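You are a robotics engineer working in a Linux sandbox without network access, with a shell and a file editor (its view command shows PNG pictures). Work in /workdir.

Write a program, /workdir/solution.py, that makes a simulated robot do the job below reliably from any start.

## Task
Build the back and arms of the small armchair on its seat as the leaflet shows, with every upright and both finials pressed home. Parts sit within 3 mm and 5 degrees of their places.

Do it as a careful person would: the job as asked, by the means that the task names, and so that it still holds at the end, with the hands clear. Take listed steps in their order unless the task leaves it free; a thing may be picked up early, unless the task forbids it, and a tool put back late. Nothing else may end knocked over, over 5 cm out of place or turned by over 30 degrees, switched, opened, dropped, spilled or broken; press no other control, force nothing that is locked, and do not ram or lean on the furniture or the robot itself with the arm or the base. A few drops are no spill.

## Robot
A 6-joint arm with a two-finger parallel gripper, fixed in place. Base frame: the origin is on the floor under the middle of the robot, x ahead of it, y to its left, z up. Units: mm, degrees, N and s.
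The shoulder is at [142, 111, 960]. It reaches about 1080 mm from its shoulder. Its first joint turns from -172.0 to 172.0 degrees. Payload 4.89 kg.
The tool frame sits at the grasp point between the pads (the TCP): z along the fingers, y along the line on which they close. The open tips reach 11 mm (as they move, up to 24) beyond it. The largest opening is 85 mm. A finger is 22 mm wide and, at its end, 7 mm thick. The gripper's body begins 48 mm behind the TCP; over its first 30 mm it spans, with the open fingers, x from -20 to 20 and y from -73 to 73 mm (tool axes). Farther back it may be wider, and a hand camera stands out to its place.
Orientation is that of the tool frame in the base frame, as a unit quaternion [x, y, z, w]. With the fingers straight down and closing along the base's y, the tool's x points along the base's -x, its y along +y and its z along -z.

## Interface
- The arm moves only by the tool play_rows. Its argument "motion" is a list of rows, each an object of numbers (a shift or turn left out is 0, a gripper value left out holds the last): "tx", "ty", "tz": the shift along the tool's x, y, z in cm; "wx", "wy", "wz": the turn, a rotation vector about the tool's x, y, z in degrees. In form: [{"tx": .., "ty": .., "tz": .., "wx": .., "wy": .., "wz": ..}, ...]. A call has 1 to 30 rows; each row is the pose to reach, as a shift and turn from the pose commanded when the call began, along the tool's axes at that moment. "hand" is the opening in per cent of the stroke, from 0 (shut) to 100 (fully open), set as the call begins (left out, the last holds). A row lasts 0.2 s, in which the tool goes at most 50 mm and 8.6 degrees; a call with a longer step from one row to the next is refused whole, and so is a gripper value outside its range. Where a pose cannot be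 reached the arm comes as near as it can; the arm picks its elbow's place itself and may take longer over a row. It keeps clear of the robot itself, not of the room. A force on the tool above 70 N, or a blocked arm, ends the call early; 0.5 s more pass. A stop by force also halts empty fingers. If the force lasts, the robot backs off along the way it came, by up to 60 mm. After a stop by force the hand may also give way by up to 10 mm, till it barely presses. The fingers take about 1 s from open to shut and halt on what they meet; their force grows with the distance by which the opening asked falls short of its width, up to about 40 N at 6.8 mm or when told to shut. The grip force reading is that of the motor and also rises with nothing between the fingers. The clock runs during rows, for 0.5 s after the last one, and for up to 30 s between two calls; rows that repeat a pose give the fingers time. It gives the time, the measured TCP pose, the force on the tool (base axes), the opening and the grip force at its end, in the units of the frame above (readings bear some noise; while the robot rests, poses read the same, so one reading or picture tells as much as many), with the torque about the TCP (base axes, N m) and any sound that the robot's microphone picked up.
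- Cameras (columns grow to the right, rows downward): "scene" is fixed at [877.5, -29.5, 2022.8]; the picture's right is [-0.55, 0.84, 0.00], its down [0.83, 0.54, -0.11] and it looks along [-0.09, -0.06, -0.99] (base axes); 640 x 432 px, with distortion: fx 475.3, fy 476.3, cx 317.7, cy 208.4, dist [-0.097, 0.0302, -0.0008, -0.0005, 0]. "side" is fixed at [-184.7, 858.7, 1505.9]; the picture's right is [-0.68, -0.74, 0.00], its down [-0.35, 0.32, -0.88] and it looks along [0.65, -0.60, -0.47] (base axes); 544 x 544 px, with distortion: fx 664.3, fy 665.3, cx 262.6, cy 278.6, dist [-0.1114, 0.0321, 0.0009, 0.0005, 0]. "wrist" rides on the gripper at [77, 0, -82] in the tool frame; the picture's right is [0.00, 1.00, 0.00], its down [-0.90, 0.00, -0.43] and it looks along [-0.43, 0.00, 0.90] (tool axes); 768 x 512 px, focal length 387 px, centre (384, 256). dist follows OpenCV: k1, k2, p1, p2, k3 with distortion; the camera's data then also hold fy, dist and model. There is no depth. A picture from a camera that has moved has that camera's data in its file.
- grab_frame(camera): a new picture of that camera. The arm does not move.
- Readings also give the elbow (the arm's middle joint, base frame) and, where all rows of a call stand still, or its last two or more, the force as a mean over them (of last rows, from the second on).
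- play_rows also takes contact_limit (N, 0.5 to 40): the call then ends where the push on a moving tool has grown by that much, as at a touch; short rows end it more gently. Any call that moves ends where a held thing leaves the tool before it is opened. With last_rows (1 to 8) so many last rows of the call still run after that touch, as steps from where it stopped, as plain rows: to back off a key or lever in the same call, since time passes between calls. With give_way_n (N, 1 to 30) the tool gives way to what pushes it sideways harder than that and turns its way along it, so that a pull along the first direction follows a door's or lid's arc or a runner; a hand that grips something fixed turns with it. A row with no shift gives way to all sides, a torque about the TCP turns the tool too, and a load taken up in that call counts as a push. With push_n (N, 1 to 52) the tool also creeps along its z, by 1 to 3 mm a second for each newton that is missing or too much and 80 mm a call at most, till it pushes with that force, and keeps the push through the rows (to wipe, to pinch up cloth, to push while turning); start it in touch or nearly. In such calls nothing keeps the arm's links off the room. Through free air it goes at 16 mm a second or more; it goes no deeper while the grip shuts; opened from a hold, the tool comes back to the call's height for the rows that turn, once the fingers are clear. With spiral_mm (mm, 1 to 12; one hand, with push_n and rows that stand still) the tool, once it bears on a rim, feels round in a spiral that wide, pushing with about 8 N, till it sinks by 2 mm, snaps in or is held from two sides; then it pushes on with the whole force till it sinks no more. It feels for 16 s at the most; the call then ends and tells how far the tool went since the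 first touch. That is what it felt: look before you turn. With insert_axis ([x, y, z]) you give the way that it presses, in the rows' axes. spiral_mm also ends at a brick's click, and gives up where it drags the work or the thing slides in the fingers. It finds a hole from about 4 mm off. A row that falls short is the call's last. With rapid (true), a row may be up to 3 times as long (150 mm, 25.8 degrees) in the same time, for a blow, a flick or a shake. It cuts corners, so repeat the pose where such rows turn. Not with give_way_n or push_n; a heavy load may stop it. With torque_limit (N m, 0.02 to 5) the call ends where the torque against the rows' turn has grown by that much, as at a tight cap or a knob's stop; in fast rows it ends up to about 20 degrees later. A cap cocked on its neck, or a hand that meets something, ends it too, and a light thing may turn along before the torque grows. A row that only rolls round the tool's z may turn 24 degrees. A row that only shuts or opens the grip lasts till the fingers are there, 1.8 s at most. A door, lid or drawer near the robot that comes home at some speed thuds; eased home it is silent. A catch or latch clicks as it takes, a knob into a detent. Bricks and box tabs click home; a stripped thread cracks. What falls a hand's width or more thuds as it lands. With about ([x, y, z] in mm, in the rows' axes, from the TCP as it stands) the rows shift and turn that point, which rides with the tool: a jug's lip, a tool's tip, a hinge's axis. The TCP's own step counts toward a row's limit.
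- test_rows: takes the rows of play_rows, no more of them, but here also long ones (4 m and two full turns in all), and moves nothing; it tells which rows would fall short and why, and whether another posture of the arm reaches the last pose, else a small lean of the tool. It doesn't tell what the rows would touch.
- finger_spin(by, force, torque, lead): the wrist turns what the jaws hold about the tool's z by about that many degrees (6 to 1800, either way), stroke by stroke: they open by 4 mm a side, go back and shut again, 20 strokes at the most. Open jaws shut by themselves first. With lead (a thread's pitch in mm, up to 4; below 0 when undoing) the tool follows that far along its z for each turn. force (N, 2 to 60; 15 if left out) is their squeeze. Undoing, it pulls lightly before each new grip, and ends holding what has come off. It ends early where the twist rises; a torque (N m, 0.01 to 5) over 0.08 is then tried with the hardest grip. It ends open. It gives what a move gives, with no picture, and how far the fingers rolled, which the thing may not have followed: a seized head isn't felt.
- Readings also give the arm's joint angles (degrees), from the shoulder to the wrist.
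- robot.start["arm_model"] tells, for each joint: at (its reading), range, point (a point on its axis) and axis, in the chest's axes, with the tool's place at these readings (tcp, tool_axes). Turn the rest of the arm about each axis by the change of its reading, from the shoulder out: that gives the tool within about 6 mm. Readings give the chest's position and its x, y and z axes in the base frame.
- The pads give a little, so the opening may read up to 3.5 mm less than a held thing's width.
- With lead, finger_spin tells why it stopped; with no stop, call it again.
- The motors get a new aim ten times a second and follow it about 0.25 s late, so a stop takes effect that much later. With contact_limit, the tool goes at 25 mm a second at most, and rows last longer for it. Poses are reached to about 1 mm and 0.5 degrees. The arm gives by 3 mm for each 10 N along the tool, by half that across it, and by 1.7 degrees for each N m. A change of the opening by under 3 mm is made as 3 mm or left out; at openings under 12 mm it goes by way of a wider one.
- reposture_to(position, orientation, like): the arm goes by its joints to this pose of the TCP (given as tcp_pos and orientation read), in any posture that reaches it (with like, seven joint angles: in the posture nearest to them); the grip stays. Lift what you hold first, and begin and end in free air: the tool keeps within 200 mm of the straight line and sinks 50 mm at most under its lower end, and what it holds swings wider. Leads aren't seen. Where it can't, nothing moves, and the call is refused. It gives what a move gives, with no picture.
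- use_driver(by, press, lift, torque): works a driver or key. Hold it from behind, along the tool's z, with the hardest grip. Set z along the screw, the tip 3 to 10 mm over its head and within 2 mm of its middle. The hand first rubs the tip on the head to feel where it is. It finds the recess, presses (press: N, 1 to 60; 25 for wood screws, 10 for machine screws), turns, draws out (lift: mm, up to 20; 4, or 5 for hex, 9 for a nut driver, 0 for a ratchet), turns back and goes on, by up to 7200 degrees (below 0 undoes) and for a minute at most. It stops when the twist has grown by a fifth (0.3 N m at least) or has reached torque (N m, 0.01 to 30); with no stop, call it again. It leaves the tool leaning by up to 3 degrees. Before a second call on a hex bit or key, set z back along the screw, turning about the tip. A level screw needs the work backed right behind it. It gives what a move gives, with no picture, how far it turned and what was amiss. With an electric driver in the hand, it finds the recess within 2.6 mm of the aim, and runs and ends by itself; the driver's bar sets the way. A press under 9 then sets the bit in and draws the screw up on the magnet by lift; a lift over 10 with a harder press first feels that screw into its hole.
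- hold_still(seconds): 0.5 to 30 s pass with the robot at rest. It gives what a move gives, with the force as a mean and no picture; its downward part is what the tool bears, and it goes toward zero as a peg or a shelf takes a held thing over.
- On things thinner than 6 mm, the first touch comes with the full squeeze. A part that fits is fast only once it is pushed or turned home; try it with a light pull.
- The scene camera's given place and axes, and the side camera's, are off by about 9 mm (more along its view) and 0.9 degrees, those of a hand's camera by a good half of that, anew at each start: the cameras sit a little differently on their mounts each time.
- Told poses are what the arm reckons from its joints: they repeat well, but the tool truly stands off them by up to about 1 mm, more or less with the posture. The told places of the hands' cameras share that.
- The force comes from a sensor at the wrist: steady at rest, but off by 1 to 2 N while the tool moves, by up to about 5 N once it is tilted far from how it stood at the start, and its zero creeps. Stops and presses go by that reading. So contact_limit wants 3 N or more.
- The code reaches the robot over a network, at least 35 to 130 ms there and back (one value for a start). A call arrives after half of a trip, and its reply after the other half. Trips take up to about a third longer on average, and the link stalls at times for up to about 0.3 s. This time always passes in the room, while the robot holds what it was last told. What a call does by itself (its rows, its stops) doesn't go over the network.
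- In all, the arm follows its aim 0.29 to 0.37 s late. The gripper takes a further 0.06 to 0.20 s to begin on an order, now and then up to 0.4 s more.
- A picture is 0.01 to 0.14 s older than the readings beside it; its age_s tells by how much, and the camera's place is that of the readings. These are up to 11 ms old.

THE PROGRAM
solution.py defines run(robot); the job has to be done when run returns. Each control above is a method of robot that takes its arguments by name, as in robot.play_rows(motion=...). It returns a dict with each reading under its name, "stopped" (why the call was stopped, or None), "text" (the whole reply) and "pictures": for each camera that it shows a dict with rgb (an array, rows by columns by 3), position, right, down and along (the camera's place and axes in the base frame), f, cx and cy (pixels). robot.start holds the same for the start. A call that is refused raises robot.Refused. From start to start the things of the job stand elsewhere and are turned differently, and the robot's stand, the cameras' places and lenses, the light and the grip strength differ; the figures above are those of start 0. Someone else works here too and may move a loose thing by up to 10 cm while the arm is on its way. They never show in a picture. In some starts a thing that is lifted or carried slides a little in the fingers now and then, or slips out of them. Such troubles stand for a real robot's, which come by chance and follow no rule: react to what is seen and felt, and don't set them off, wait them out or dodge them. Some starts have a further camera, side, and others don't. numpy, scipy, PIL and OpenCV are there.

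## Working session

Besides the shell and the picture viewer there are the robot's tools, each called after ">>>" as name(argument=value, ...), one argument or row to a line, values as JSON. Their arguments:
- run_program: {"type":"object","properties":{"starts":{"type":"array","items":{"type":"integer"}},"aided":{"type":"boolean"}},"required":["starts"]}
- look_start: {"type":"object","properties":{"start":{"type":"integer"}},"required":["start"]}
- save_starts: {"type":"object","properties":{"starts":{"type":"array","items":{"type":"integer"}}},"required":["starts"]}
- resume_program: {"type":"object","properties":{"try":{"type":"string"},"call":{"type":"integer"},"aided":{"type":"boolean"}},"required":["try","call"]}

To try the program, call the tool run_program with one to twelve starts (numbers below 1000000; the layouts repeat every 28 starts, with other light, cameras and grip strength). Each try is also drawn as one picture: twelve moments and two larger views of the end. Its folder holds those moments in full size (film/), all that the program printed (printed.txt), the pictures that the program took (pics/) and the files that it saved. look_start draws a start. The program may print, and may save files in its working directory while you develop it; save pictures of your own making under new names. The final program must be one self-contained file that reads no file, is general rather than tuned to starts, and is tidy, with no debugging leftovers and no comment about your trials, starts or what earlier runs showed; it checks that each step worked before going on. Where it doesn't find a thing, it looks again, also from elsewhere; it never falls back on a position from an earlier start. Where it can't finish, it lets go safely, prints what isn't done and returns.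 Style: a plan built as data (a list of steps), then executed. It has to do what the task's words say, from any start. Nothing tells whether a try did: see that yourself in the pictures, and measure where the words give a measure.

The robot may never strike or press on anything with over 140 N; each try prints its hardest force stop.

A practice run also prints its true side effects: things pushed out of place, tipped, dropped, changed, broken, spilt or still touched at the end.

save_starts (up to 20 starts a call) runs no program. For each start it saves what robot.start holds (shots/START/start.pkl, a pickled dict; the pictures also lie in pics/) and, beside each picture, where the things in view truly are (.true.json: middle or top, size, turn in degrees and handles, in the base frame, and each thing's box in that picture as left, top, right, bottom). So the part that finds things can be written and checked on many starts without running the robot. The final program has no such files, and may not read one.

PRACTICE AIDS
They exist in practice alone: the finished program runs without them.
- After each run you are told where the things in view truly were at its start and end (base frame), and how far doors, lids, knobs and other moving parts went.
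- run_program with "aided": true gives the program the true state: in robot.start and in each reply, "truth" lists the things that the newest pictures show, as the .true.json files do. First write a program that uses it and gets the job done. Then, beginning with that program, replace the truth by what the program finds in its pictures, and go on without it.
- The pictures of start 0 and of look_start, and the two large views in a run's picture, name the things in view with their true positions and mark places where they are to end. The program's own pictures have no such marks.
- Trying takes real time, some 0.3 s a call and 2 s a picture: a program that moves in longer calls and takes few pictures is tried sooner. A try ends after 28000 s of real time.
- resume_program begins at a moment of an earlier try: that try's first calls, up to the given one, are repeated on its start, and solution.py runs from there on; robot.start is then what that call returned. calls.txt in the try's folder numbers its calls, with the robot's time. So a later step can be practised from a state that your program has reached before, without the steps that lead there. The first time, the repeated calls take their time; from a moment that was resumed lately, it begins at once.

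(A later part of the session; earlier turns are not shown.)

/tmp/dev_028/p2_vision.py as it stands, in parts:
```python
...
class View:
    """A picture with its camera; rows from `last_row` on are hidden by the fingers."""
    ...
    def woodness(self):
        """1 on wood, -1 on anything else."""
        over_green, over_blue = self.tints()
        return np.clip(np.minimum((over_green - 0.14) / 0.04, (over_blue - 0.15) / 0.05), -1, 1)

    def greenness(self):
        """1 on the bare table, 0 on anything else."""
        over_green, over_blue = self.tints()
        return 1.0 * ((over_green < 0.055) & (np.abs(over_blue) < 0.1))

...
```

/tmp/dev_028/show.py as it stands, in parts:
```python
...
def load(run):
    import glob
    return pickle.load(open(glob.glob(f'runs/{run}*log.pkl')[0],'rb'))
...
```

```bash
cd /workdir; sed -n 1,400p dev/p4_job.py
```

```text
# ---------------------------------------------------------------- choosing grips

APPROACH = 75
LIFT = 45
HOVER = 30


@dataclass(frozen=True, eq=False)
class Grip:
    """A way to hold a part, in the part's frame.

    pose: the tool; hinge: the pads' middle, y along the closing line; cost: how little it is liked.
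    With a roll, the hand comes in leaning sideways and the part tips to suit as the fingers shut.
    """
    pose: np.ndarray
    hinge: np.ndarray
    width: float
    cost: float = 0.0
    roll: float = 0.0

    @property
    def opening(self):
        return round(self.width + 12 + abs(self.roll) / 2)

    @property
    def entry(self):
        return self.hinge @ frame(roll=self.roll) @ inverse(self.hinge) @ self.pose


def tips_at(point, yaw, lean, gap):
    """The tool pose that has the lowest edge of the finger tips at a point."""
    return tool_pose(point, yaw, lean) @ frame(-11 * np.sign(lean), 0, -tip_reach(gap))


def tip_grip(shape, x, y, z, yaw, lean, width, cost, roll=0):
    """A grip on a board with the finger tips, which come down to the height z; the pads bear evenly around x, y."""
    angle, depth = np.radians(abs(lean)), shape.height - z
    ahead = min(22 * np.cos(angle), depth / np.tan(angle)) if lean else 0
    behind = min(37 * np.sin(angle), depth * np.tan(angle))
    edge = moved(frame(x, y, z, yaw), (np.sign(lean) * (behind - ahead) / 2, 0, 0))
    return Grip(tips_at(edge, yaw, lean, width), frame(x, y, z + 10, yaw), width, cost, roll)


def standing_grip(shape, station, lean, setback, cost):
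    """A grip on a turning that stands upright, at some height on it."""
    width = 2 * shape.radius(station + np.arange(-14, 15)).max()
    return Grip(backed(tool_pose(station * UP, 0, lean), setback), frame(z=station), width, cost)


def lying_grips(shape, makeshift):
    """Ways to hold a turning that lies on its side; leaning toward its foot lets the hand stand it up."""
    if makeshift:
        ways = product(shape.held_at + np.array([0, -25, 25, 50, 80, 110]), (0, 180), range(-45, 46, 15))
    else:
        ways = product([shape.held_at], [0], (-45, -55))
    for station, yaw, lean in ways:
        if 15 < station < shape.height - 10:
            pose = tips_at((moved(shape.flat, station * UP)[0], 0, 2.5), yaw, lean, 2 * shape.radius(station))
            yield Grip(inverse(shape.flat) @ pose, frame(z=station), 2 * shape.radius(station),
                       abs(station - shape.held_at) / 15 + abs(lean) / 15)


@lru_cache(maxsize=None)
def grips(shape, makeshift=False, lying=False):
    """Ways to hold a part, best first; makeshift ones only serve to bring it nearer."""
    if lying:
        found = lying_grips(shape, makeshift)
    elif shape is CHAIR_ARM and makeshift:
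        found = [tip_grip(shape, x, 0, 3, yaw, lean, 33 - x * 0.046, abs(x + 95) / 15 + abs(lean) / 15)
                 for x, yaw, lean in product(range(-170, 0, 25), (0, 180), range(-45, 46, 15))]
    elif shape is CHAIR_ARM:
        found = [tip_grip(shape, x, 0, 3, 0, lean, 33 - x * 0.046, abs(x + 100) / 10 + abs(lean) / 15)
                 for x, lean in product((-100, -112, -125, -145), (-15, 0, 10, 20, 30))]
    elif shape is CREST_RAIL:
        ways = (product(range(-90, 91, 30), range(-45, 31, 15), (0, -8, 8, -16, 16)) if makeshift else
                product(range(-40, 41, 10), range(-45, 16, 15), [0]))
        found = [tip_grip(shape, bow(y), y, 12, side + np.degrees(np.arctan(y / 277)), lean, 20.5,
                          abs(y) / 10 + abs(lean) / 15 + abs(roll) / 5, roll)
                 for (y, lean, roll), side in product(ways, (-90, 90))]
    elif shape is FINIAL:
        found = [standing_grip(shape, shape.held_at, lean, 13, abs(lean - 30) / 5) for lean in (30, 20, 40)]
    else:
        found = [standing_grip(shape, shape.held_at + higher, 45, 11, higher / 12) for higher in (0, 20, 40)]
    return sorted(found, key=lambda grip: grip.cost)


def roomiest(relief, place, tool, opening, lift, spins=False):
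    """A part's pose, spun about its upright axis if it may be, and the room that this leaves the hand."""
    def leeway(pose):
        way_in = [backed(pose @ tool, APPROACH * share) for share in (0, 1 / 3, 2 / 3, 1)]
        return relief.leeway([raised(pose @ tool, lift), *way_in], hand_points(opening))

    poses = [frame(*place[:3, 3], bearing(place[:3, 3]) + turn) for turn in sorted(range(-75, 76, 5), key=abs)]
    return max(((pose, leeway(pose)) for pose in (poses if spins and place[2, 2] > 0.9 else [place])), key=lambda pair: pair[1])


def choose_grip(relief, options, source, target, lift, spins=False):
    """The best grip that works at both places, with the part's poses there, or None."""
    best, best_cost = None, np.inf
    for grip in options:
        if grip.cost - 2 < best_cost:
            start, room = roomiest(relief, source, grip.entry, grip.opening, LIFT, spins)
            end, more_room = roomiest(relief, target, grip.pose, grip.opening, lift, spins) if room else (None, 0)
            cost = grip.cost - min(room, more_room) / 6
            if more_room and cost < best_cost:
                best, best_cost = (grip, start, end), cost
    return best


def usable(relief, options, place, lift=LIFT, spins=False):
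    """The grips that work at a place."""
    return [grip for grip in options if roomiest(relief, place, grip.entry, grip.opening, lift, spins)[1]]


# ---------------------------------------------------------------- finding things

MIDWAY = tool_pose((450, 0, 1130), 0, 0)
PARKING = [tool_pose((250, y, 1130), np.sign(y) * 60, 0) for y in (-450, 450)]
LEAST_SHARE = {SEAT: 0.6, TALL_RACK: 0.6, SHORT_RACK: 0.6, CHAIR_ARM: 0.6, LEAFLET: 0.08}
SEAT_VIEWS = ((75, 5, 290), (0, 0, 290), (-75, 5, 290), (-30, 35, 260), (10, 45, 230))


class Bench:
    """The robot and what it knows of the table."""

    def __init__(self, robot):
        self.robot, self.hand = robot, Hand(robot)
        self.mount = self.scene_error = np.eye(4)
        self.table, self.table_top = TABLE_HEIGHT, None
        self.chair, self.leaflet = Thing(SEAT), Thing(LEAFLET)
        self.racks = [stocked_rack(shape) for shape in STOCK]
        self.loose = [Thing(shape) for shape in (CHAIR_ARM, CHAIR_ARM, CREST_RAIL)]

    def relief(self, *ignored, planned=()):
        standing = [self.chair, *self.racks, self.leaflet, *self.loose, *planned]
        things = [thing for base in standing for thing in (base, *base.load)]
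        return Relief(self.table, [thing for thing in things if thing not in ignored])

    def hand_with_load(self):
        return np.vstack([hand_points(round(self.hand.gap))]
                         + [moved(part.pose, part.shape.points) for part in self.hand.load])

    def way_to(self, goal):
        corners = route(self.hand.place, goal, self.relief(), self.hand_with_load())
        if corners is None:
            raise Trouble("there is no free way for the hand")
        return corners

    def travel(self, goal):
        for corner in self.way_to(goal)[1:]:
            self.hand.glide(frame(*corner) @ FINGERS_DOWN)
        self.hand.tare()

    def look(self, last_row=FINGER_ROW):
        view = View(self.robot.grab_frame(camera="wrist")["pictures"]["wrist"], last_row)
        view.pose = view.told @ self.mount
        return view

    def look_at(self, points, yaw, lean, distance):
        """A picture of the points from the free pose nearest to the wanted one."""
        relief, middle = self.relief(), (points.min(axis=0) + points.max(axis=0)) / 2
        changes = product((0, -20, 20, -45, 45, -70, 70), (0, 10, -10, 20, -20, 30), (0, 40, 80, 140, 220))
        for turn, tilt, farther in sorted(changes, key=lambda change: np.abs(change) @ [1 / 3, 1, 1 / 4]):
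            pose = viewing_pose(middle, yaw + turn, lean + tilt, distance + farther)
            if in_sight(pose, points) and relief.allows(pose, self.hand_with_load(), 30):
                self.travel(pose)
                return self.look()
        raise Trouble("there is no free place to look from")

    def overviews(self):
        """Pictures of the table: from the fixed camera with the arm drawn aside, then from the wrist."""
        for parking in sorted(PARKING, key=lambda pose: norm(pose - self.hand.place)):
            self.travel(MIDWAY)
            self.travel(parking)
            view = View(self.robot.grab_frame(camera="scene")["pictures"]["scene"])
            view.pose = self.scene_error @ view.told
            self.table_top = table_top(view)
            yield view
        for y in (-500, -250, 0, 250, 500):
            point = np.array([[780, y, self.table]])
            yield self.look_at(point, bearing(point[0]), 10, 520)

    def take_stock(self, sought):
        """Finds these things roughly, wherever they are on the table."""
        sought = list(sought)
        for view in self.overviews():
            survey = Survey(view, *self.table_top)
            for thing in (self.chair, *self.racks, *self.loose):
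                if thing not in sought:
                    survey.discount(thing)
            for thing in list(sought):
                pose, share = survey.find(thing)
                if share > LEAST_SHARE.get(thing.shape, 0.38):
                    thing.pose = pose
                    survey.discount(thing)
                    sought.remove(thing)
            if not sought:
                return
        raise Trouble(f"the {sought[0].shape.name} isn't to be seen")

    def survey(self, _):
        """Finds all things, and calibrates the cameras on the seat."""
        self.hand.glide(raised(self.hand.place, max(0, MIDWAY[2, 3] - self.hand.place[2, 3])))
        things = [self.chair, *self.racks, self.leaflet, *self.loose]
        self.take_stock(things)
        rough, middle = self.chair.pose, [(-70, 0, SEAT.height)]
        views = [self.look_at(moved(rough, middle), bearing(rough[:3, 3]), 10, 330)]
        seat = match_holes(views[0], rough[:3, 3], self.table)
        if seat is None:
            raise Trouble("the seat's holes aren't to be seen")
        correction = frame(*(seat - rough)[:2, 3])
        self.scene_error = correction @ self.scene_error
        self.table_top[0].shift(correction)
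        for thing in things:
            thing.pose = correction @ thing.pose
        self.chair.pose = seat
        for turn, lean, distance in SEAT_VIEWS:
            views.append(self.look_at(moved(seat, middle), bearing(seat[:3, 3]) + turn, lean, distance))
        for _ in range(2):
            mount, seat, error = calibrate(views, seat)
        if error > 0.6:
            raise Trouble("the wrist camera can't be calibrated")
        self.mount, self.chair.pose, self.table = mount, seat, seat[2, 3]

    def locate(self, thing):
        """Finds a rack or a loose part exactly, near where it is thought to be."""
        shape = thing.shape
        for turn, lean in ((0, 25), (-35, 15), (35, 15)):
            centre = moved(thing.pose, shape.centre)
            view = self.look_at(moved(thing.pose, np.vstack(shape.pieces)), bearing(centre) + turn, lean, 330)
            chart = Chart.around(centre, 330, 2.0, self.table)
            wood = chart.lay_out(view, view.woodness())
            for other in (self.chair, *self.racks):
                if other is not thing:
                    wood *= 1 - chart.shadow(other.pieces(), other.pose, view.eye)
            rest = thing.rest
            yaws = coordinates(thing.pose @ inverse(rest))[3] + np.arange(-15, 16, 3)
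            _, rough = match_shape(chart, wood, [moved(rest, piece) for piece in shape.pieces], yaws, view.eye, centre, 45)
            fits = [fit_contour(view, shape, rough @ frame(yaw=flip) @ rest, [6, 6, 0, 0, 0, 3], 8, True, inverse(rest))
                    for flip in (0, 180)]
            pose, share = max(fits, key=lambda fit: fit[1] + sum(
                fit_contour(view, part.shape, fit[0] @ part.pose, [1, 1, 0, 0, 0, 0], 3)[1] for part in thing.load))
            if share > 0.55:
                thing.pose = pose
                if view.shows(view.project(moved(pose, np.vstack(shape.pieces)))).all():
                    return
        raise Trouble(f"the {shape.name} isn't where it was seen")


# ---------------------------------------------------------------- handling parts

POKES = np.vstack([np.zeros(3), at_height(arc(0, 0, 2.4, count=6), 0)])


class Workshop(Bench):
    """The bench, with ways to handle parts and to join them."""

    def __init__(self, robot):
        super().__init__(robot)
        self.grip = None

    @property
    def held(self):
        return self.hand.load[0]

    @property
    def pads(self):
        """The grip's hinge in the held part's frame, as the part now sits."""
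        pads = self.grip.hinge.copy()
        pads[:3, 3] = moved(inverse(self.grip.pose @ self.held.pose), pads[:3, 3])
        return pads

    @property
    def slide(self):
        """How far the held part has slid down in the fingers."""
        return self.pads[2, 3] - self.grip.hinge[2, 3]

    def confirm(self, part, pose, approach):
        """A last look at a part from the hand's way in, for the rail from nearer its end; returns its pose."""
        peek = displaced(approach, -70)
        wanted = part.shape is CREST_RAIL and self.relief().allows(peek, self.hand_with_load(), 12)
        self.travel(peek if wanted else approach)
        hidden = self.table + TALL_RACK.height - pose[2, 3] if part.carrier else -np.inf
        seen, share = fit_contour(self.look(), part.shape, pose, [2, 2, 0, 0, 0, 0], 8, not part.carrier,
                                  inverse(part.rest), hidden)
        if share < 0.35 or norm(difference(pose, seen)[:3]) > 5:
            raise Trouble(f"the {part.shape.name} isn't where it was")
        if wanted:
            self.hand.glide(approach)
        return pose if part.carrier else seen

    def take(self, part, grip, pose):
        """Comes in along the fingers, shuts them on a part and lifts it."""
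        hand, name = self.hand, part.shape.name
        hand.set_gap(grip.opening)
        tool = self.confirm(part, pose, backed(pose @ grip.entry, APPROACH)) @ grip.entry
        hand.settle(tool)
        hand.tare()
        hand.set_gap(0)
        if abs(hand.gap - grip.width) > 5:
            raise Trouble(f"the fingers missed the {name}")
        slack = difference(hand.place, tool)
        if part in self.loose:
            self.loose.remove(part)
        part.put(frame(slack[0], 0, slack[2]) @ inverse(grip.pose), hand)
        self.grip = grip
        hand.relax()
        if not hand.lift(LIFT):
            raise Trouble(f"the {name} doesn't come free")

    def let_go(self, pose, carrier=None):
        if carrier is None:
            self.loose.append(self.held)
        self.held.put(pose, carrier)
        self.hand.set_gap(self.grip.opening)
        self.hand.glide(backed(self.hand.place, APPROACH), 20)

    def lose(self, part):
        part.put(NOWHERE @ part.shape.flat)
        self.loose.append(part)

    def bring(self, pose):
        """Moves the held part gently to a pose close by."""
        self.hand.settle(pose @ inverse(self.held.pose))

    def on_table(self, points):
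        """Whether all points lie over the table, well within its edges."""
        chart, top = self.table_top
        return all(top[chart.cells(points + offset)].all() for offset in at_height(arc(0, 0, 32, count=4), 0))

    def free_spots(self, part, rest):
        """Poses on the bare table that a part could be put down at, the nearest first."""
        relief = self.relief(part)
        here = moved(part.place, part.shape.centre)[:2]
        spots = sorted(product(range(520, 1000, 40), range(-640, 640, 40)),
                       key=lambda spot: norm(spot - here) + 2 * max(norm(spot - BASE_AXIS[:2]), 750))
        for (x, y), turn in product(spots, (0, 30, -30, 60, -60, 90, -90, 120, -120)):
            pose = frame(x, y, self.table, bearing((x, y)) + turn) @ rest
            rim = moved(pose, part.shape.points)
            if self.on_table(rim) and relief.room(rim, 36) > -1:
                yield pose

    def put_down(self, spot):
        """Lowers the held part onto the table; one that hangs askew in the fingers turns level as it lands."""
        tool, shape = spot @ raised(self.grip.pose, self.slide), self.held.shape
        height = LIFT + self.table - moved(tool @ self.held.pose, shape.points)[:, 2].min()
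        self.travel(raised(tool, height))
        if self.hand.shift(-(height + 8) * UP, 1.5, limit=6) or self.hand.gap < 3:
            raise Trouble(f"the {shape.name} doesn't come to rest")
        self.let_go(spot)

    def move_aside(self, part, proper, later):
        """Puts a part where one of the proper grips will work among the later relief; returns whether it could."""
        relief = self.relief(part)
        makeshift = usable(relief, grips(part.shape, True, part.lying), part.pose)
        for spot in self.free_spots(part, part.rest) if makeshift else ():
            farther = frame(*20 * unit((spot[:3, 3] - BASE_AXIS) * [1, 1, 0])) @ spot
            if usable(later, usable(later, proper, farther), spot) and (
                    choice := choose_grip(relief, makeshift, part.pose, spot, LIFT)):
                grip = choice[0]
                points = np.vstack([hand_points(grip.opening), moved(inverse(grip.pose), part.shape.points)])
                if route(raised(part.pose, LIFT) @ grip.entry, raised(spot, LIFT) @ grip.pose, relief, points):
                    self.take(part, grip, part.pose)
                    self.put_down(spot)
                    return True
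        return False

    def drag(self, part):
        """Draws a part that is out of reach nearer, with the finger tips on its top."""
        hand, relief = self.hand, self.relief(part)
        rim = moved(part.pose, part.shape.points)
        middle = moved(part.pose, part.shape.centre) * [1, 1, 2] - self.table * UP
        for length, turn, lean in product((55, 25), (0, -30, 30, -60, 60), (45, 55, 65)):
            way = moved(frame(yaw=bearing(middle) + turn), (-length, 0, 0))
            tool = tips_at(middle, bearing(middle), lean, 14)
            if (self.on_table(middle[None] + 2 * way) and all(relief.room(rim + share * way, 15 * share) > -1 for share in (0.3, 0.6, 1))
                    and relief.leeway([tool, raised(tool, HOVER), frame(*way) @ tool], hand_points(14))):
                hand.set_gap(14)
                self.travel(raised(tool, HOVER))
                if hand.shift(-(HOVER + 6) * UP, 1.5, limit=4):
                    raise Trouble(f"the fingers missed the {part.shape.name}")
                hand.shift(-3 * UP, 1)
                hand.shift(way, 3)
                hand.shift(HOVER * UP, 8)
                part.pose = frame(*way) @ part.pose
                return
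        raise Trouble(f"the {part.shape.name} is out of reach")

    def fetch(self, step):
        """Takes a part of the step's kind; returns its pose at home, spun to suit the hand."""
        home, lift, spins = self.chair.place @ step.place, step.lift, isinstance(step.shape, Turning)
        stock = [part for parts in (self.loose, *(rack.load for rack in self.racks)) for part in parts
                 if part.shape is step.shape]
        part = min(stock, key=lambda part: (
            part.carrier is not None, norm(moved(part.place, part.shape.centre)[:2] - BASE_AXIS[:2])))
        for _ in range(5):
            self.locate(part.carrier or part)
            relief, options = self.relief(part), grips(part.shape, False, part.lying)
            if choice := choose_grip(relief, options, part.place, home, lift, spins):
                grip, source, home = choice
```

```bash
cd /workdir; sed -n 401,770p dev/p4_job.py
```

```text
                self.take(part, grip, source)
                return home
            proper = usable(relief, options, home, lift, spins)
            if part.carrier or not proper:
                break
            if not self.move_aside(part, proper, relief):
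                self.drag(part)
        raise Trouble(f"there is no room to take the {step.shape.name}")

    def viewpoint(self, step, home):
        """The tool pose for a look at the held part before it goes in: above its joint, or for a board short of it."""
        offset = frame(-45, 0, 10) if isinstance(step.shape, Board) else frame()
        return raised(home @ offset, step.lift) @ inverse(self.held.pose)

    def see_in_hand(self, felt=False):
        """Measures how the part sits in the fingers; returns the picture.

        A slide and a shift along the hand's heading look alike, so the shift is left free once the height is felt.
        """
        part, shape, pads = self.held, self.held.shape, self.pads
        view = self.look(None if shape is FINIAL else FINGER_ROW)
        along, turn = {CHAIR_ARM: (2, 0.3), CREST_RAIL: (0.5, 0.7)}.get(shape, (3 if felt else 0.5, 0.3))

        def fit(slide, pitch, loose=True):
            hinge = raised(pads, slide)
            guess = part.place @ pads @ frame(lean=pitch) @ inverse(hinge)
            spread = [along, 0.5, 2 if loose else 0, 0.3, 4 if loose else 1.5, turn]
            pose, share = fit_contour(view, shape, guess, spread, 10, about=hinge)
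            return share - 0.1 * loose - abs(pitch) / 300, pose

        fits = [fit(0, 0, loose=False)]
        if fits[0][0] < 0.85:
            slides = np.arange(self.grip.hinge[2, 3], shape.height + 14, 7) - pads[2, 3]
            fits += [fit(slide, pitch) for slide, pitch in product(slides, range(-36, 37, 6))]
        score, pose = max(fits, key=lambda fit: fit[0])
        if score > 0.45:
            part.pose = inverse(self.hand.place) @ pose
            if isinstance(shape, Board) or view.shows(view.project(moved(pose, HOLE_DEPTH * UP))):
                return view
        raise Trouble(f"the {shape.name} doesn't sit right in the fingers")

    def see_joint(self, view, step, home):
        """How far the hole or the post that the held part goes on stands from its place."""
        if step.is_upright:
            place = moved(home, (HOLE_DEPTH - CHAMFER) * UP)
            pixel = hole_centre(view, view.brightness(), place, step.shape.radius(5), 4)
            return np.zeros(3) if pixel is None else view.on_level(pixel, place[2]) - place
        place = moved(home, step.depth * UP)
        share, top = post_top(view, place, [np.zeros(3)])
        return (top - place) * (share > 0.7)

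    def find_post(self, place):
        """Where the top of a post is: it has some play in its hole."""
        best = (0, place)
        for turn, lean in ((0, 30), (35, 20), (-35, 40)):
            view = self.look_at(place[None], bearing(self.chair.place[:3, 3]) + turn, lean, 170)
            best = max(best, post_top(view, place, 2.2 * POKES), key=lambda fit: fit[0])
            if best[0] > 0.9:
                break
        if best[0] < 0.7:
            raise Trouble("a back post doesn't show in its place")
        return best[1]

    def note_touch(self, level):
        """Corrects the held part's height in the fingers, now that it is known to bear at this level."""
        part = self.held
        part.pose = inverse(self.hand.place) @ raised(part.place, level - part.place[2, 3])

    def hop(self, goal):
        """Moves the held turning a short way; returns whether it then sits in the fingers as before."""
        hand, part, gap = self.hand, self.held, self.hand.gap
        try:
            hand.glide(goal, **({"contact_limit": 8} if goal[2, 3] < hand.place[2, 3] - 3 else {}))
        except Trouble:
            return False
        return abs(hand.gap - gap) < 1 and (part.shape is FINIAL or fit_contour(
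            self.look(), part.shape, part.place, [0.5, 0.5, 0, 0.3, 1.5, 0.3], 10, about=self.pads)[1] > 0.6)

    def carry(self, step, home):
        """Carries a turning to its viewpoint in short hops, as one that slides down drags its foot.

        Returns its pose at home, spun anew if it has slid.
        """
        hand, part = self.hand, self.held
        for attempt in range(6):
            self.see_in_hand()
            if attempt:
                home, room = roomiest(self.relief(), home, inverse(part.pose), self.grip.opening, step.lift, True)
                if not room:
                    break
            corners = self.way_to(self.viewpoint(step, home))
            if all(self.hop(stop) for leg in zip(corners, corners[1:]) for stop in between(*leg, 40, 15)):
                return home
            hand.set_gap(0)
            if hand.gap < 3 or not hand.lift(LIFT):
                break
        raise Trouble(f"the {part.shape.name} doesn't stay in the fingers")

    def touch_off(self, home):
        """Finds the height of the held upright's foot by a touch on the seat beside its hole."""
        beside = raised(home @ frame(-18), HOLE_DEPTH)
        self.bring(raised(beside, 15))
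        if self.hand.shift(-30 * UP, 1.2, limit=4):
            raise Trouble(f"the {self.held.shape.name} doesn't touch the seat")
        self.note_touch(beside[2, 3])

    def feel_down(self, level, depth, limit=5):
        """Lowers the held part until it bears; returns how far above the level it then is."""
        hand = self.hand
        for goal, pace in ((level + depth - 7, 1.2), (level - 6, 1.5)):
            way = goal - self.held.place[2, 3]
            if way < 0 and not hand.shift(way * UP, pace, limit):
                break
        if hand.gap < 3:
            raise Trouble(f"the {self.held.shape.name} has slipped out")
        return self.held.place[2, 3] - level

    def enter(self, step, home):
        """Feels the held part into its joint, as far as it goes without force."""
        hand, level, felt_slide = self.hand, home[2, 3], 0
        home = self.carry(step, home)
        for attempt in range(4):
            if attempt:
                felt_slide = self.slide
                hand.shift((level + step.lift - self.held.place[2, 3]) * UP, 3)
                hand.settle(self.viewpoint(step, home))
            view = self.see_in_hand(felt=attempt > 0)
            if step.shape is FINIAL and self.slide > 5:
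                raise Trouble("the finial has slid in the fingers")
            if step.is_upright and abs(self.slide - felt_slide) > 2.5:
                self.touch_off(home)
                continue
            aim = frame(*self.see_joint(view, step, home)) @ home
            self.bring(raised(aim, step.depth + 8))
            hand.tare()
            for poke in POKES:
                if poke.any():
                    hand.shift(4 * UP, 2)
                    hand.shift((moved(aim, poke) - self.held.place[:3, 3]) * [1, 1, 0], 2)
                left = self.feel_down(level, step.depth)
                if step.slack <= left < step.depth - 1:  # on the chamfer, which guides it in
                    left = self.feel_down(level, step.depth, 9)
                if left < step.slack:
                    return
                if left > step.depth + 1.5:
                    self.note_touch(level + step.depth)
                if left > step.depth + 1.5 or left > step.depth - 9 and not attempt:
                    break
        raise Trouble(f"the {step.shape.name} doesn't go into its place")

    def level_out(self, points):
        """Turns the held board level about the highest of these points, lest it wedge; returns that point's height."""
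        self.see_in_hand()
        x, y, _, yaw, *_ = coordinates(self.held.place)
        height = moved(self.held.place, points)[:, 2].max()
        self.bring(frame(x, y, height + 1, yaw))
        return height

    def slip_over(self, step, home, tops):
        """Slips the held board's holes over the posts' tops, one after the other; returns the height it is then at."""
        span = tops[-1] - tops[0]
        slant = frame(yaw=np.degrees(np.arctan2(-span[0], span[1])), roll=2.5) if span.any() else frame(
            yaw=coordinates(home)[3])
        self.travel(self.viewpoint(step, home))
        self.see_in_hand()
        if self.slide > 5:
            raise Trouble(f"the {step.shape.name} has slid in the fingers")
        for poke in POKES:
            for top, hole in zip(tops, step.holes):
                self.bring(frame(*top + poke + 5 * UP) @ slant @ frame(*-hole))
                if not self.hand.shift(-(15 if top is tops[-1] else 10) * UP, 1.2, limit=5):
                    break
            height = self.level_out(step.holes)
            if height < top[2] - 5:
                return height
        raise Trouble(f"the {step.shape.name} doesn't go over the posts")

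    def lower(self, step, home, height):
        """Lowers the held board along the posts in stages and feels it onto the other uprights."""
        level, pokes = home[2, 3], cycle(POKES)
        poke = next(pokes)
        for _ in range(12):
            self.bring(frame(*poke[:2], height - level) @ home)
            free = self.hand.shift(-min(45, height - level + 6) * UP, 1.5, limit=5)
            height = self.level_out(step.shape.points)
            if height - level < step.slack:
                return
            if not free:
                poke, height = next(pokes), height + 4
        raise Trouble(f"the {step.shape.name} doesn't go onto the uprights")

    def tamp(self, part):
        """Presses a part home from above with the shut fingers."""
        hand, top = self.hand, moved(part.place, part.shape.height * UP)
        tools = [backed(tool_pose(top, bearing(top), lean), tip_reach(0)) @ frame(y=3.5) for lean in (0, 10, 20, 30)]
        tool = next((tool for tool in tools if reachable(raised(tool, LIFT))), tools[-1])
        hand.set_gap(0)
        self.travel(raised(tool, LIFT))
        if hand.shift(-(LIFT + 7) * UP, 1.5, limit=5):
            self.lose(part)
            raise Trouble(f"the {part.shape.name} has fallen from its place")
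        was_home = hand.place[2, 3] < tool[2, 3] + 1
        snapped = hand.press(40)
        hand.shift(LIFT * UP, 8)
        if not (snapped or was_home):
            raise Trouble(f"the {part.shape.name} can't be pressed home")

    def fitted(self, step):
        return next((part for part in self.chair.load if part.pose is step.place), None)

    # ------------------------------------------------------------ the steps

    def lay_ready(self, _):
        """Moves the boards that the uprights would put out of reach."""
        uprights = [Thing(step.shape, self.chair.place @ step.place) for step in PLAN if step.is_upright]
        stock = [part for rack in self.racks for part in rack.load]
        for thing in (*self.racks, *self.loose):
            self.locate(thing)
        for board in list(self.loose):
            step = next(step for step in PLAN if step.shape is board.shape)
            later = self.relief(board, *stock, planned=uprights)
            proper = usable(later, grips(board.shape), self.chair.place @ step.place, step.lift)
            if not usable(later, proper, board.pose):
                self.move_aside(board, proper, later)

    def press_in(self, step):
        """Takes an upright or a finial and presses it home."""
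        snapped = False
        if not self.fitted(step):
            self.enter(step, self.fetch(step))
            snapped = self.hand.press(30)
            self.let_go(step.place, self.chair)
        if not snapped:
            self.tamp(self.fitted(step))

    def thread(self, step):
        """Threads a board over the posts and lowers it onto the uprights."""
        home = self.chair.place @ step.place
        if self.fitted(step):
            view = self.look_at(moved(home, step.shape.points), bearing(home[:3, 3]), 25, 260)
        else:
            tops = [self.find_post(place) for place in moved(raised(home, step.depth), step.holes)]
            self.fetch(step)
            self.lower(step, home, self.slip_over(step, home, tops))
            self.let_go(step.place, self.chair)
            view = self.look()
        if fit_contour(view, step.shape, home, [2, 2, 0, 0, 0, 0.5], 8)[1] < 0.5:
            raise Trouble(f"the {step.shape.name} doesn't show in its place")

    # ------------------------------------------------------------ when a step fails

    def set_back(self):
        """Puts the held part down on the table, where it can be taken anew."""
        hand, part, relief = self.hand, self.held, self.relief()
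        lying = isinstance(part.shape, Turning) and (part.shape is not FINIAL or part.lying)
        rest = part.shape.flat if lying else part.rest
        start = hand.place
        if not hand.lift(max(40 - relief.room(moved(part.place, part.shape.points), 3), 1)):
            hand.glide(start)
            self.let_go(part.place)
            raise DeadEnd(f"the {part.shape.name} is stuck")
        for spot in self.free_spots(part, rest):
            tool = raised(spot @ raised(self.grip.pose, self.slide), 20)
            if relief.leeway([tool, raised(tool, LIFT), backed(tool, APPROACH)], hand_points(self.grip.opening)) > 9:
                return self.put_down(spot)
        raise Trouble(f"there is no room to put the {part.shape.name} down")

    def free_hand(self):
        """Leaves the hand empty and clear of everything."""
        hand = self.hand
        if hand.load:
            hand.set_gap(0)
            if hand.gap > 3:
                with suppress(Trouble):
                    self.see_in_hand()
                return self.set_back()
            self.lose(self.held)
        if not self.relief().allows(hand.place, self.hand_with_load(), 3):
            hand.set_gap(hand.gap + 10)
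            hand.glide(backed(hand.place, APPROACH), 20)

    def carry_out(self, step):
        for attempt in range(6):
            try:
                if attempt:
                    self.free_hand()
                    if step.action is not Workshop.survey:
                        self.take_stock([*self.racks, *self.loose])
                return step.action(self, step)
            except Trouble as trouble:
                reason = trouble
        raise DeadEnd(reason)

    def withdraw(self):
        """Ends with the hand empty and drawn back; a part that can't be put aside is lowered where it is."""
        with suppress(Trouble, DeadEnd):
            self.free_hand()
        try:
            if self.hand.load:
                self.hand.shift((self.table - self.hand.place[2, 3]) * UP, 3, limit=5)
                self.let_go(self.held.place)
            self.travel(min(PARKING, key=lambda pose: norm(pose - self.hand.place)))
        except Trouble as trouble:
            print(f"The arm isn't drawn back, as {trouble}.")


# ---------------------------------------------------------------- the plan

@dataclass(frozen=True, eq=False)
class Step:
    """One step of the job.

    place: the part's pose on the seat; depth: the length of its way in; slack: how much of that may be left
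    when it first bears; holes: where the posts pass through it.
    """
    name: str
    action: object
    shape: object = None
    place: np.ndarray = None
    depth: float = 0.0
    slack: float = 0.0
    holes: np.ndarray = None

    @property
    def is_upright(self):
        return self.depth == HOLE_DEPTH

    @property
    def lift(self):
        """How far above its place the part is brought in."""
        return self.depth + (HOVER if self.is_upright else 14 if isinstance(self.shape, Board) else 20)


def upright(shape, x, y):
    return Step(f"press in {shape.name}", Workshop.press_in, shape, frame(x, y, FOOT), HOLE_DEPTH, 12.7)


def board(shape, y, level, posts):
    holes = np.array([(0.0, post - y, 0) for post in posts])
    return Step(f"put on {shape.name}", Workshop.thread, shape, frame(0, y, level), POST_TOP - level, 6, holes)


def finial(y):
    return Step("press on finial", Workshop.press_in, FINIAL, frame(0, y, FINIAL_LEVEL), POST_TOP - FINIAL_LEVEL, 7)


PLAN = [
    Step("find the parts", Workshop.survey),
    Step("lay the boards ready", Workshop.lay_ready),
    *(upright(LONG_SPINDLE, bow(y), y) for y in sorted(SPINDLE_ROW, key=abs)),
    *(upright(BACK_POST, 0, y) for y in SIDES),
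    *(upright(SHORT_SPINDLE, -83, y) for y in SIDES),
    *(upright(ARM_STUMP, -166, y) for y in SIDES),
    *(board(CHAIR_ARM, y, ARM_LEVEL, [y]) for y in SIDES),
    board(CREST_RAIL, 0, RAIL_LEVEL, SIDES),
    *(finial(y) for y in SIDES),
]


def run(robot):
    shop, steps = Workshop(robot), list(PLAN)
    try:
        while steps:
            shop.carry_out(steps[0])
            steps.pop(0)
    except DeadEnd as reason:
        print(f"Stopped, as {reason}. Not done: {', '.join(step.name for step in steps)}.")
    shop.withdraw()
```

```bash
cd /workdir; cat dev/t_survey.py; cat dev/t_inhand.py; cat dev/t_loose.py; cat dev/tail.py; cat dev/build.sh; ls; ls runs* 2>/dev/null | tail -30
```

```text
import pickle,json,time,sys
exec(open('dev/p1_geometry.py').read()+'\n'+open('dev/p2_vision.py').read())
np.set_printoptions(suppress=True,linewidth=200)
tiles=[]
for i in map(int,sys.argv[1:]):
    d=pickle.load(open(f'shots/{i}/start.pkl','rb')); v=View(d['pictures']['scene'])
    t0=time.time(); chart,top=table_top(v); s=Survey(v,chart,top); img=np.array(d['pictures']['scene']['rgb']).copy(); out=[]
    def draw(pieces,pose,c):
        for p in pieces:
            cv2.polylines(img,[cv2.convexHull(v.project(moved(pose,p)).astype(np.int32))],True,c,1)
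    for shape in (SEAT,TALL_RACK,SHORT_RACK,LEAFLET,CHAIR_ARM,CHAIR_ARM,CREST_RAIL):
        t=stocked_rack(shape) if shape in STOCK else Thing(shape)
        t.pose,share=s.find(t); s.discount(t); draw(shape.pieces,t.pose,(0,0,255) if shape is LEAFLET else (255,0,0)); out.append(f'{coordinates(t.pose)[3]:.0f}/{share:.2f}')
    cv2.polylines(img,[cv2.convexHull(v.project(chart.points[top>0]).astype(np.int32))],True,(255,255,0),1)
    print(i,*out,round(time.time()-t0,1))
    cv2.putText(img,str(i),(5,25),0,0.9,(255,255,0),2)
    tiles.append(cv2.resize(img,(400,270),interpolation=cv2.INTER_AREA))
while len(tiles)%4: tiles.append(tiles[0]*0)
cv2.imwrite('pics/survey.png',np.vstack([np.hstack(tiles[k:k+4]) for k in range(0,len(tiles),4)])[...,::-1])
import sys,glob,pickle,time
for n in ('p1_geometry','p2_vision'): exec(open(f'dev/{n}.py').read())
np.set_printoptions(suppress=True,linewidth=200,precision=1)
SH={s.name:s for s in (LONG_SPINDLE, BACK_POST, SHORT_SPINDLE, ARM_STUMP, FINIAL, CHAIR_ARM, CREST_RAIL)}
def view_of(r):
    v=View.__new__(View); v.told,v.pose,v.focus,v.centre,v.size=r['told'],r['cam'],r['f'],r['c'],r['size']; v.distortion=np.zeros(5)
    v.rgb=cv2.imdecode(r['jpg'],1)[...,::-1].astype(np.float32); return v
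def records(pat,names):
    for f in sorted(glob.glob(f'runs/{pat}/log.pkl')):
        for i,r in enumerate(pickle.load(open(f,'rb'))):
            if r['who'].startswith('see_in_hand') and r['shape'] in names and r['truth']:
                T=r['truth']; T=T['things'] if isinstance(T,dict) else T
                sh=SH[r['shape']]; mid=np.r_[(sh.points.max(0)+sh.points.min(0))[:2]/2,sh.height/2]
                c=[x for x in T if sh.name in x['name']]
                if c: yield f[5:-8]+f':{i}',r,sh,mid,min(c,key=lambda x:norm(np.array(x['centre'])-moved(r['out'],mid)))
def tilt(p): return np.degrees(np.arccos(min(1,p[2,2])))
exec(open('dev/t_inhand.py').read())
from multiprocessing import Pool
PINS=('long spindle','back post','short spindle','arm stump')
R=[x for x in records('02[4-9]_*',PINS) if x[4]['tilt']<45]
def pads_of(r):
    p=moved(inverse(r['pose']),moved(r['tool'],(0,0,11))); return frame(z=p[2])
def search(r,sh,spread,pitches,shifts=(0,),step=7,span=10):
    v=view_of(r); pads=pads_of(r); out=[]
    for st,pitch,dx in product(np.arange(60,sh.height+14,step),pitches,shifts):
        hinge=frame(z=st); guess=r['pose']@pads@frame(dx,lean=pitch)@inverse(hinge)
        pose,share=fit_contour(v,sh,guess,spread,span,about=hinge); out.append((share-abs(pitch)/300,pose,hinge))
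    return max(out,key=lambda o:o[0]),v
def err(r,pose,mid,t):
    e=(np.array(t['centre'])-moved(pose,mid)); h=unit(r['tool'][:3,2]*[1,1,0])
    return f"{e@h:5.1f}{e[2]:5.1f} t{tilt(pose):3.0f}"
def one(x):
    name,r,sh,mid,t=x; s=f"{name[2:]:14}{sh.name[:5]:6}t{t['tilt']:2} | {r['share']:.2f}{err(r,r['out'],mid,t)}"
    for spread,pitches,shifts in V:
        (score,pose,hinge),v=search(r,sh,spread,pitches,shifts)
        pose,score=fit_contour(v,sh,pose,spread,5,about=hinge)
        s+=f" | {score:.2f}{err(r,pose,mid,t)}"
    return s
V=[([3,.5,3,.3,4,.3],range(-36,37,12),(0,)),([8,.5,8,.3,8,.3],range(-36,37,12),(0,)),([4,.5,4,.3,4,.3],range(-24,25,12),(0,-12))]
if __name__=='__main__':
    sel=[x for x in R if norm(difference(x[1]['pose'],x[1]['out'])[:3])>8 or norm(np.array(x[4]['centre'])-moved(x[1]['out'],x[3]))>5]
    print(len(R),len(sel))
    with Pool(2) as p:
        for s in p.imap(one,sel[10:]): print(s,flush=True)


# ================================================================ development only
import pickle as _pk, time as _tm, traceback as _tb, inspect as _ins
np.set_printoptions(suppress=True, linewidth=220, precision=1)
_LOG, _S = [], {"truth": None, "n": 0, "calls": 0, "pics": 0, "time": 0}


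def _say(*a):
    print(f"[{_S['calls']}]", *a)


def _callers():
    import sys
    f, out = sys._getframe(2), []
    while f and len(out) < 9:
        if not f.f_code.co_name.startswith("<"):
            out.append(f.f_code.co_name)
        f = f.f_back
    return out


class _Spy:
    def __init__(self, robot):
        self.r, self.start = robot, robot.start
        self.Refused = robot.Refused

    def __getattr__(self, name):
        def call(**k):
            out = getattr(self.r, name)(**k)
            _S["calls"] += 1
            _S["time"] = out.get("time", _S["time"])
            if out.get("truth") is not None:
                _S["truth"] = out["truth"]
            if name == "play_rows":
                opts = {a: round(b, 1) if isinstance(b, float) else b for a, b in k.items() if a not in ("motion", "insert_axis")}
                who = _callers()
                held = _S["shop"].hand.load if "shop" in _S else []
                slid, _S["gap"] = held and abs(out["finger_gap"] - _S.get("gap", 0)) > 0.45, out["finger_gap"]
                if slid or set(who) & {"shift", "set_gap"} or out["stopped"] or out.get("heard") or "reach" in out["text"]:
                    _say("  ", "<".join(who[1:4]), opts or "", np.array(out["tcp_pos"]), "F", np.array(out.get("mean force", out["contact_force"])), "M%.2f" % norm(out["moment"][:2]), "gap", out["finger_gap"], out["finger_force"],
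                         (out["stopped"] or "").replace("the force on the tool changed by as much as was asked; the commanded pose now lies on the row's line, as far along as the tool got", "touch"), out.get("heard", ""), out["text"][:250] if "reach" in out["text"] or "spiral" in who else "")
            return out
        return call


def _things():
    t = _S["truth"]
    return t["things"] if isinstance(t, dict) else t or []


def _true(name, near):
    t = [x for x in _things() if name in x["name"]]
    if not t:
        return ""
    x = min(t, key=lambda x: norm(np.array(x["centre"]) - near))
    return f"true-fit {np.array(x['centre']) - near} yaw {x.get('yaw')} tilt {x.get('tilt')}"


_fit = fit_contour
_pending = []


def _mid(shape):
    return np.r_[(shape.points.max(0) + shape.points.min(0))[:2] / 2, shape.height / 2]


def _record(who, view, shape, pose, out, share):
    _say(f"fit#{len(_LOG)}", who, shape.name, "moved", difference(pose, out), f"share {share:.2f} yaw {coordinates(out)[3]:.1f}", _true(shape.name, moved(out, _mid(shape))))
    _LOG.append(dict(who=who, shape=shape.name, pose=pose, out=out, share=share, told=view.told, cam=view.pose, f=view.focus, c=view.centre, size=view.size, truth=_S["truth"],
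                     tool=_S["shop"].hand.place, jpg=cv2.imencode(".jpg", view.rgb.astype(np.uint8)[..., ::-1], [1, 95])[1]))


def fit_contour(view, shape, pose, *a, **k):
    out, share = _fit(view, shape, pose, *a, **k)
    who = _callers()[0]
    if who in ("locate", "see_in_hand", "fit", "post_top"):
        _pending.append((view, shape, out, share))
    elif who != "hop" or share <= 0.6:
        _record(who, view, shape, pose, out, share)
    return out, share


def _wrap(cls, name, thing_of):
    inner = getattr(cls, name)

    def outer(self, *a, **k):
        thing = thing_of(self, *a)
        before = thing.place
        _pending.clear()
        try:
            return inner(self, *a, **k)
        finally:
            own = [p for p in _pending if p[1] is thing.shape]
            if own:
                own = [p for p in own if p[0] is own[-1][0]]
                view, shape, out, share = min(own, key=lambda p: (round(norm(p[2] - thing.place), 1) > 0, -p[3]))
                _record(name + " " + " ".join(f"{p[3]:.2f}" for p in own[:2]), view, shape, before, out, share)
    setattr(cls, name, outer)


_wrap(Bench, "locate", lambda s, t, *a: t)
_wrap(Workshop, "see_in_hand", lambda s, *a: s.held)
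_joint = Workshop.see_joint


def _joint2(self, *a):
    out = _joint(self, *a)
    _say("joint", out[:2])
    return out


Workshop.see_joint = _joint2
_feel = Workshop.feel_down


def _feel2(self, *a):
    out = _feel(self, *a)
    _say(f"left {out:.1f}")
    return out


Workshop.feel_down = _feel2
_ptop = post_top


def post_top(view, place, guesses):
    _pending.clear()
    out = _ptop(view, place, guesses)
    _, shape, pose, share = max(_pending, key=lambda p: p[3])
    _record("post_top", view, shape, frame(*place - BACK_POST.height * UP), pose, share)
    return out


_hop = Workshop.hop


def _hop2(self, goal):
    out = _hop(self, goal)
    if not out:
        _say("HOPFAIL", self.hand.place[:3, 3], self.hand.gap)
    return out


Workshop.hop = _hop2
_lev = Workshop.level_out


def _lev2(self, points):
    out = _lev(self, points)
    _say(f"level {out - self.table - (ARM_LEVEL if self.held.shape is CHAIR_ARM else RAIL_LEVEL):.1f}")
    return out


Workshop.level_out = _lev2
_cal = calibrate


def calibrate(views, seat):
    m, s, e = _cal(views, seat)
    _say("calibrated", difference(np.eye(4), m).round(2).tolist(), coordinates(s).round(2).tolist(), round(e, 2))
    return m, s, e


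_find = Survey.find


def _find2(self, thing, *a, **k):
    pose, share = _find(self, thing, *a, **k)
    _say("find", thing.shape.name, coordinates(pose), f"{share:.2f}", _true(thing.shape.name, moved(pose, _mid(thing.shape))))
    return pose, share


Survey.find = _find2
_init = Workshop.__init__


def _init2(self, robot):
    _init(self, robot)
    _S["shop"] = self


Workshop.__init__ = _init2
_tinit = Trouble.__init__


def _tinit2(self, *a):
    _tinit(self, *a)
    _say("TROUBLE", *a, "in", "<".join(_callers()[:4]))


Trouble.__init__ = _tinit2
_run = run
_SHAPES = {s.name: s for s in (LONG_SPINDLE, BACK_POST, SHORT_SPINDLE, ARM_STUMP, FINIAL, CHAIR_ARM, CREST_RAIL, TALL_RACK, SHORT_RACK, SEAT, LEAFLET)}
_STATES = {}


def _dump(t):
    return (t.shape.name, t.pose.tolist(), [_dump(x) for x in t.load])


def _undump(d, carrier=None):
    t = Thing(_SHAPES[d[0]], np.eye(4))
    t.put(np.array(d[1]), carrier)
    for x in d[2]:
        _undump(x, t)
    return t


def _state(s):
    chart, top = s.table_top
    return dict(call=_S["calls"], mount=s.mount.tolist(), table=float(s.table), err=s.scene_error.tolist(), chair=_dump(s.chair), racks=[_dump(r) for r in s.racks],
                leaflet=_dump(s.leaflet), loose=[_dump(b) for b in s.loose], hull=cv2.convexHull(chart.points[top > 0][:, :2].astype(np.float32))[:, 0].tolist())


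def _restore(s, d):
    _S["calls"] = d["call"]
    s.mount, s.table, s.scene_error = np.array(d["mount"]), d["table"], np.array(d["err"])
    s.chair, s.leaflet = _undump(d["chair"]), _undump(d["leaflet"])
    s.racks, s.loose = [_undump(x) for x in d["racks"]], [_undump(x) for x in d["loose"]]
    chart = Chart(TABLE_AREA, 4.0, TABLE_HEIGHT)
    s.table_top = chart, np.zeros(chart.shape, np.float32)
    chart.paint(s.table_top[1], np.array(d["hull"]), 1)


_carry = Workshop.carry_out
_FROM, _UNTIL, _STATE = 0, 99, None


def _carry2(self, step):
    k = PLAN.index(step)
    if k < _FROM or k > _UNTIL:
        return
    if k == _FROM and _STATE:
        _restore(self, _STATE)
    if k:
        _STATES[k] = _state(self)
    _say(f"=== step {k} {step.name} t={_S['time']:.0f}")
    return _carry(self, step)


Workshop.carry_out = _carry2


def run(robot):
    t = _tm.time()
    try:
        _run(_Spy(robot))
    except Exception:
        print(_tb.format_exc())
    _pk.dump(_LOG, open("log.pkl", "wb"))
    _pk.dump(_STATES, open("states.pkl", "wb"))
    print(("." + " " * 1500 + "\n") * 2, end="")
    print("calls", _S["calls"], "real", round(_tm.time() - t), "cpu", round(_tm.process_time()))
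#!/bin/bash
cd /workdir
python - "$@" <<'P'
import sys
parts=[open(f'dev/{n}.py').read().strip('\n') for n in ('p1_geometry','p2_vision','p3_motion','p4_job')]
text='\n\n\n'.join(parts)+'\n'
for extra in sys.argv[1:]:
    text+=open(f'dev/{extra}.py').read()
open('solution.py','w').write(text)
compile(text,'solution.py','exec')
P
dev
pics
runs
shots
solution.py
start0
024_start49
025_start31
025_start33
026_start57
026_start58
026_start60
026_start62
026_start64
026_start68
026_start69
026_start70
026_start71
026_start73
026_start74
026_start76
027_start71
027_start73
027_start76
028_start56
028_start59
028_start61
028_start63
028_start65
028_start66
028_start67
028_start72
028_start75
028_start77
028_start78
028_start79
```

```bash
cd /workdir; ls runs/028_start61/ runs/028_start61/pics | head -30; cat > dev/t_expo.py <<'E'
import pickle,glob,json
from PIL import Image
exec(open('dev/p1_geometry.py').read()+'\n'+open('dev/p2_vision.py').read())
np.set_printoptions(suppress=True,linewidth=200,precision=3)
rows=[]
for f in sorted(glob.glob('shots/*/start.pkl')):
    d=pickle.load(open(f,'rb'))
    for cam in ('scene','wrist'):
        rgb=np.asarray(d['pictures'][cam]['rgb'],np.float32)
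        r,g,b=np.moveaxis(cv2.GaussianBlur(rgb,(0,0),.6)+6,-1,0)
        t=np.stack([(r-g)/(r+g),(r-b)/(r+b)],-1)
        tab=t[...,0]<-0.07
        rows.append((f.split('/')[1],cam,(rgb[...,0]>250).mean(),(rgb[...,1]>250).mean(),*np.median(t[tab],0),tab.mean(),*np.median(rgb[tab],0)))
for cam in ('scene','wrist'):
    R=[r for r in rows if r[1]==cam]
    print(cam,'by clip')
    for r in sorted(R,key=lambda r:-r[2])[:10]: print(r[0],np.array(r[2:]))
    print('by tint')
    for r in sorted(R,key=lambda r:-r[4])[:6]: print(r[0],np.array(r[2:]))
    print('dark')
    for r in sorted(R,key=lambda r:r[8])[:4]: print(r[0],np.array(r[2:]))
E
python dev/t_expo.py
```

```text
runs/028_start61/:
calls.txt
film
film.png
log.pkl
pics
printed.txt
solution.py
states.pkl

runs/028_start61/pics:
000_scene.json
000_scene.png
000_side.json
000_side.png
000_wrist.json
000_wrist.png
005_scene.json
005_scene.png
010_scene.json
010_scene.png
013_wrist.json
013_wrist.png
015_wrist.json
015_wrist.png
018_wrist.json
018_wrist.png
020_wrist.json
020_wrist.png
023_wrist.json
scene by clip
5050 [  0.06    0.043  -0.137  -0.063   0.224  79.    107.     91.   ]
5111 [  0.053   0.     -0.112   0.002   0.337  79.    101.     79.   ]
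5084 [  0.047   0.     -0.119  -0.002   0.34   85.    110.     85.   ]
5099 [  0.046   0.031  -0.143  -0.045   0.301  81.    111.     89.   ]
5070 [  0.043   0.018  -0.139  -0.052   0.235  79.    107.     88.   ]
5046 [  0.042   0.034  -0.128  -0.033   0.288  81.    107.     87.   ]
0 [  0.042   0.004  -0.133  -0.075   0.294  83.    111.     98.   ]
5102 [  0.038   0.011  -0.129  -0.018   0.335  82.    108.     85.   ]
5042 [  0.038   0.001  -0.149  -0.063   0.343  78.    109.     90.   ]
5103 [  0.032   0.006  -0.16   -0.082   0.313  81.    115.     96.   ]
by tint
5065 [ 0.005  0.001 -0.103  0.     0.224 71.    88.    70.   ]
5117 [ 0.001  0.    -0.105  0.033  0.223 74.    93.    69.   ]
5111 [  0.053   0.     -0.112   0.002   0.337  79.    101.     79.   ]
5008 [ 0.011  0.007 -0.114  0.002  0.354 69.    89.    69.   ]
5113 [ 0.004  0.002 -0.115 -0.009  0.246 73.    93.    74.   ]
4 [ 0.007  0.    -0.115 -0.017  0.271 67.    87.    70.   ]
dark
19 [ 0.     0.    -0.164 -0.08   0.37  38.    55.    45.   ]
20 [ 0.     0.    -0.141 -0.042  0.268 50.    67.    54.   ]
5016 [ 0.     0.    -0.15  -0.047  0.378 48.    68.    54.   ]
5071 [ 0.     0.    -0.154 -0.057  0.288 49.    69.    55.   ]
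wrist by clip
5073 [  0.147   0.     -0.098   0.036   0.385  87.    108.     81.   ]
5106 [  0.138   0.071  -0.135  -0.02    0.349  91.    122.     95.   ]
5011 [  0.135   0.017  -0.115  -0.007   0.35   89.    114.     91.   ]
5091 [  0.122   0.063  -0.106   0.008   0.254  90.    113.     89.   ]
5032 [  0.102   0.013  -0.146  -0.078   0.394  85.    116.    100.   ]
5117 [  0.099   0.033  -0.116   0.009   0.143 108.    139.    106.   ]
5084 [  0.098   0.036  -0.113   0.001   0.303 105.    134.    105.   ]
5046 [  0.093   0.     -0.117  -0.017   0.421  82.    106.     85.   ]
5050 [  0.09    0.002  -0.14   -0.057   0.337  79.    107.     89.   ]
5045 [  0.087   0.053  -0.148  -0.053   0.273  83.    115.     94.   ]
by tint
5115 [ 0.051  0.    -0.077  0.061  0.119 75.    89.    66.   ]
5073 [  0.147   0.     -0.098   0.036   0.385  87.    108.     81.   ]
5091 [  0.122   0.063  -0.106   0.008   0.254  90.    113.     89.   ]
5038 [  0.08    0.     -0.107   0.019   0.338  83.    104.     80.   ]
5025 [ 0.     0.    -0.108  0.007  0.214 58.    74.    57.   ]
5087 [ 0.023  0.    -0.11   0.021  0.172 69.    88.    66.   ]
dark
5035 [ 0.     0.    -0.17  -0.099  0.39  43.    64.    54.   ]
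1 [ 0.     0.    -0.129 -0.035  0.238 50.    67.    54.   ]
4 [ 0.     0.    -0.147 -0.047  0.344 51.    71.    56.   ]
5067 [ 0.     0.    -0.146 -0.04   0.482 52.    73.    57.   ]
```

```bash
cd /workdir; cat > dev/t_wood.py <<'E'
import pickle,glob,json,sys
from PIL import Image
exec(open('dev/p1_geometry.py').read()+'\n'+open('dev/p2_vision.py').read())
def load(a):
    if a.endswith('.png'):
        d=json.load(open(a[:-4]+'.json')); d['rgb']=np.array(Image.open(a).convert('RGB')); return d
    i,cam=a.split(':'); return pickle.load(open(f'shots/{i}/start.pkl','rb'))['pictures'][cam]
if __name__=='__main__':
    tiles=[]
    for a in sys.argv[1:]:
        v=View(load(a)); w=v.woodness(); g=v.greenness()
        m=np.stack([(w+1)*127,g*160,0*g],-1)
        tiles.append(np.hstack([cv2.resize(x.astype(np.uint8),(400,270),interpolation=cv2.INTER_AREA) for x in (v.rgb,m)]))
    while len(tiles)%2: tiles.append(tiles[0]*0)
    cv2.imwrite('pics/wood.png',np.vstack([np.hstack(tiles[k:k+2]) for k in range(0,len(tiles),2)])[...,::-1])
E
cat runs/028_start61/pics/005_scene.json; python dev/t_wood.py runs/028_start61/pics/005_scene.png runs/028_start61/pics/018_wrist.png 5050:scene 5111:scene 5115:wrist 5073:wrist 5106:wrist 5091:wrist
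```

```text
{"position": [940.1, 28.7, 1916.2], "right": [-0.0658, 0.9978, 0.0], "down": [0.9696, 0.064, -0.2362], "along": [-0.2357, -0.0155, -0.9717], "f": 518.3, "cx": 317.7, "cy": 208.4, "fy": 519.4, "dist": [-0.097, 0.0302, -0.0008, -0.0005, 0], "model": "radial", "age_s": 0.084}
```

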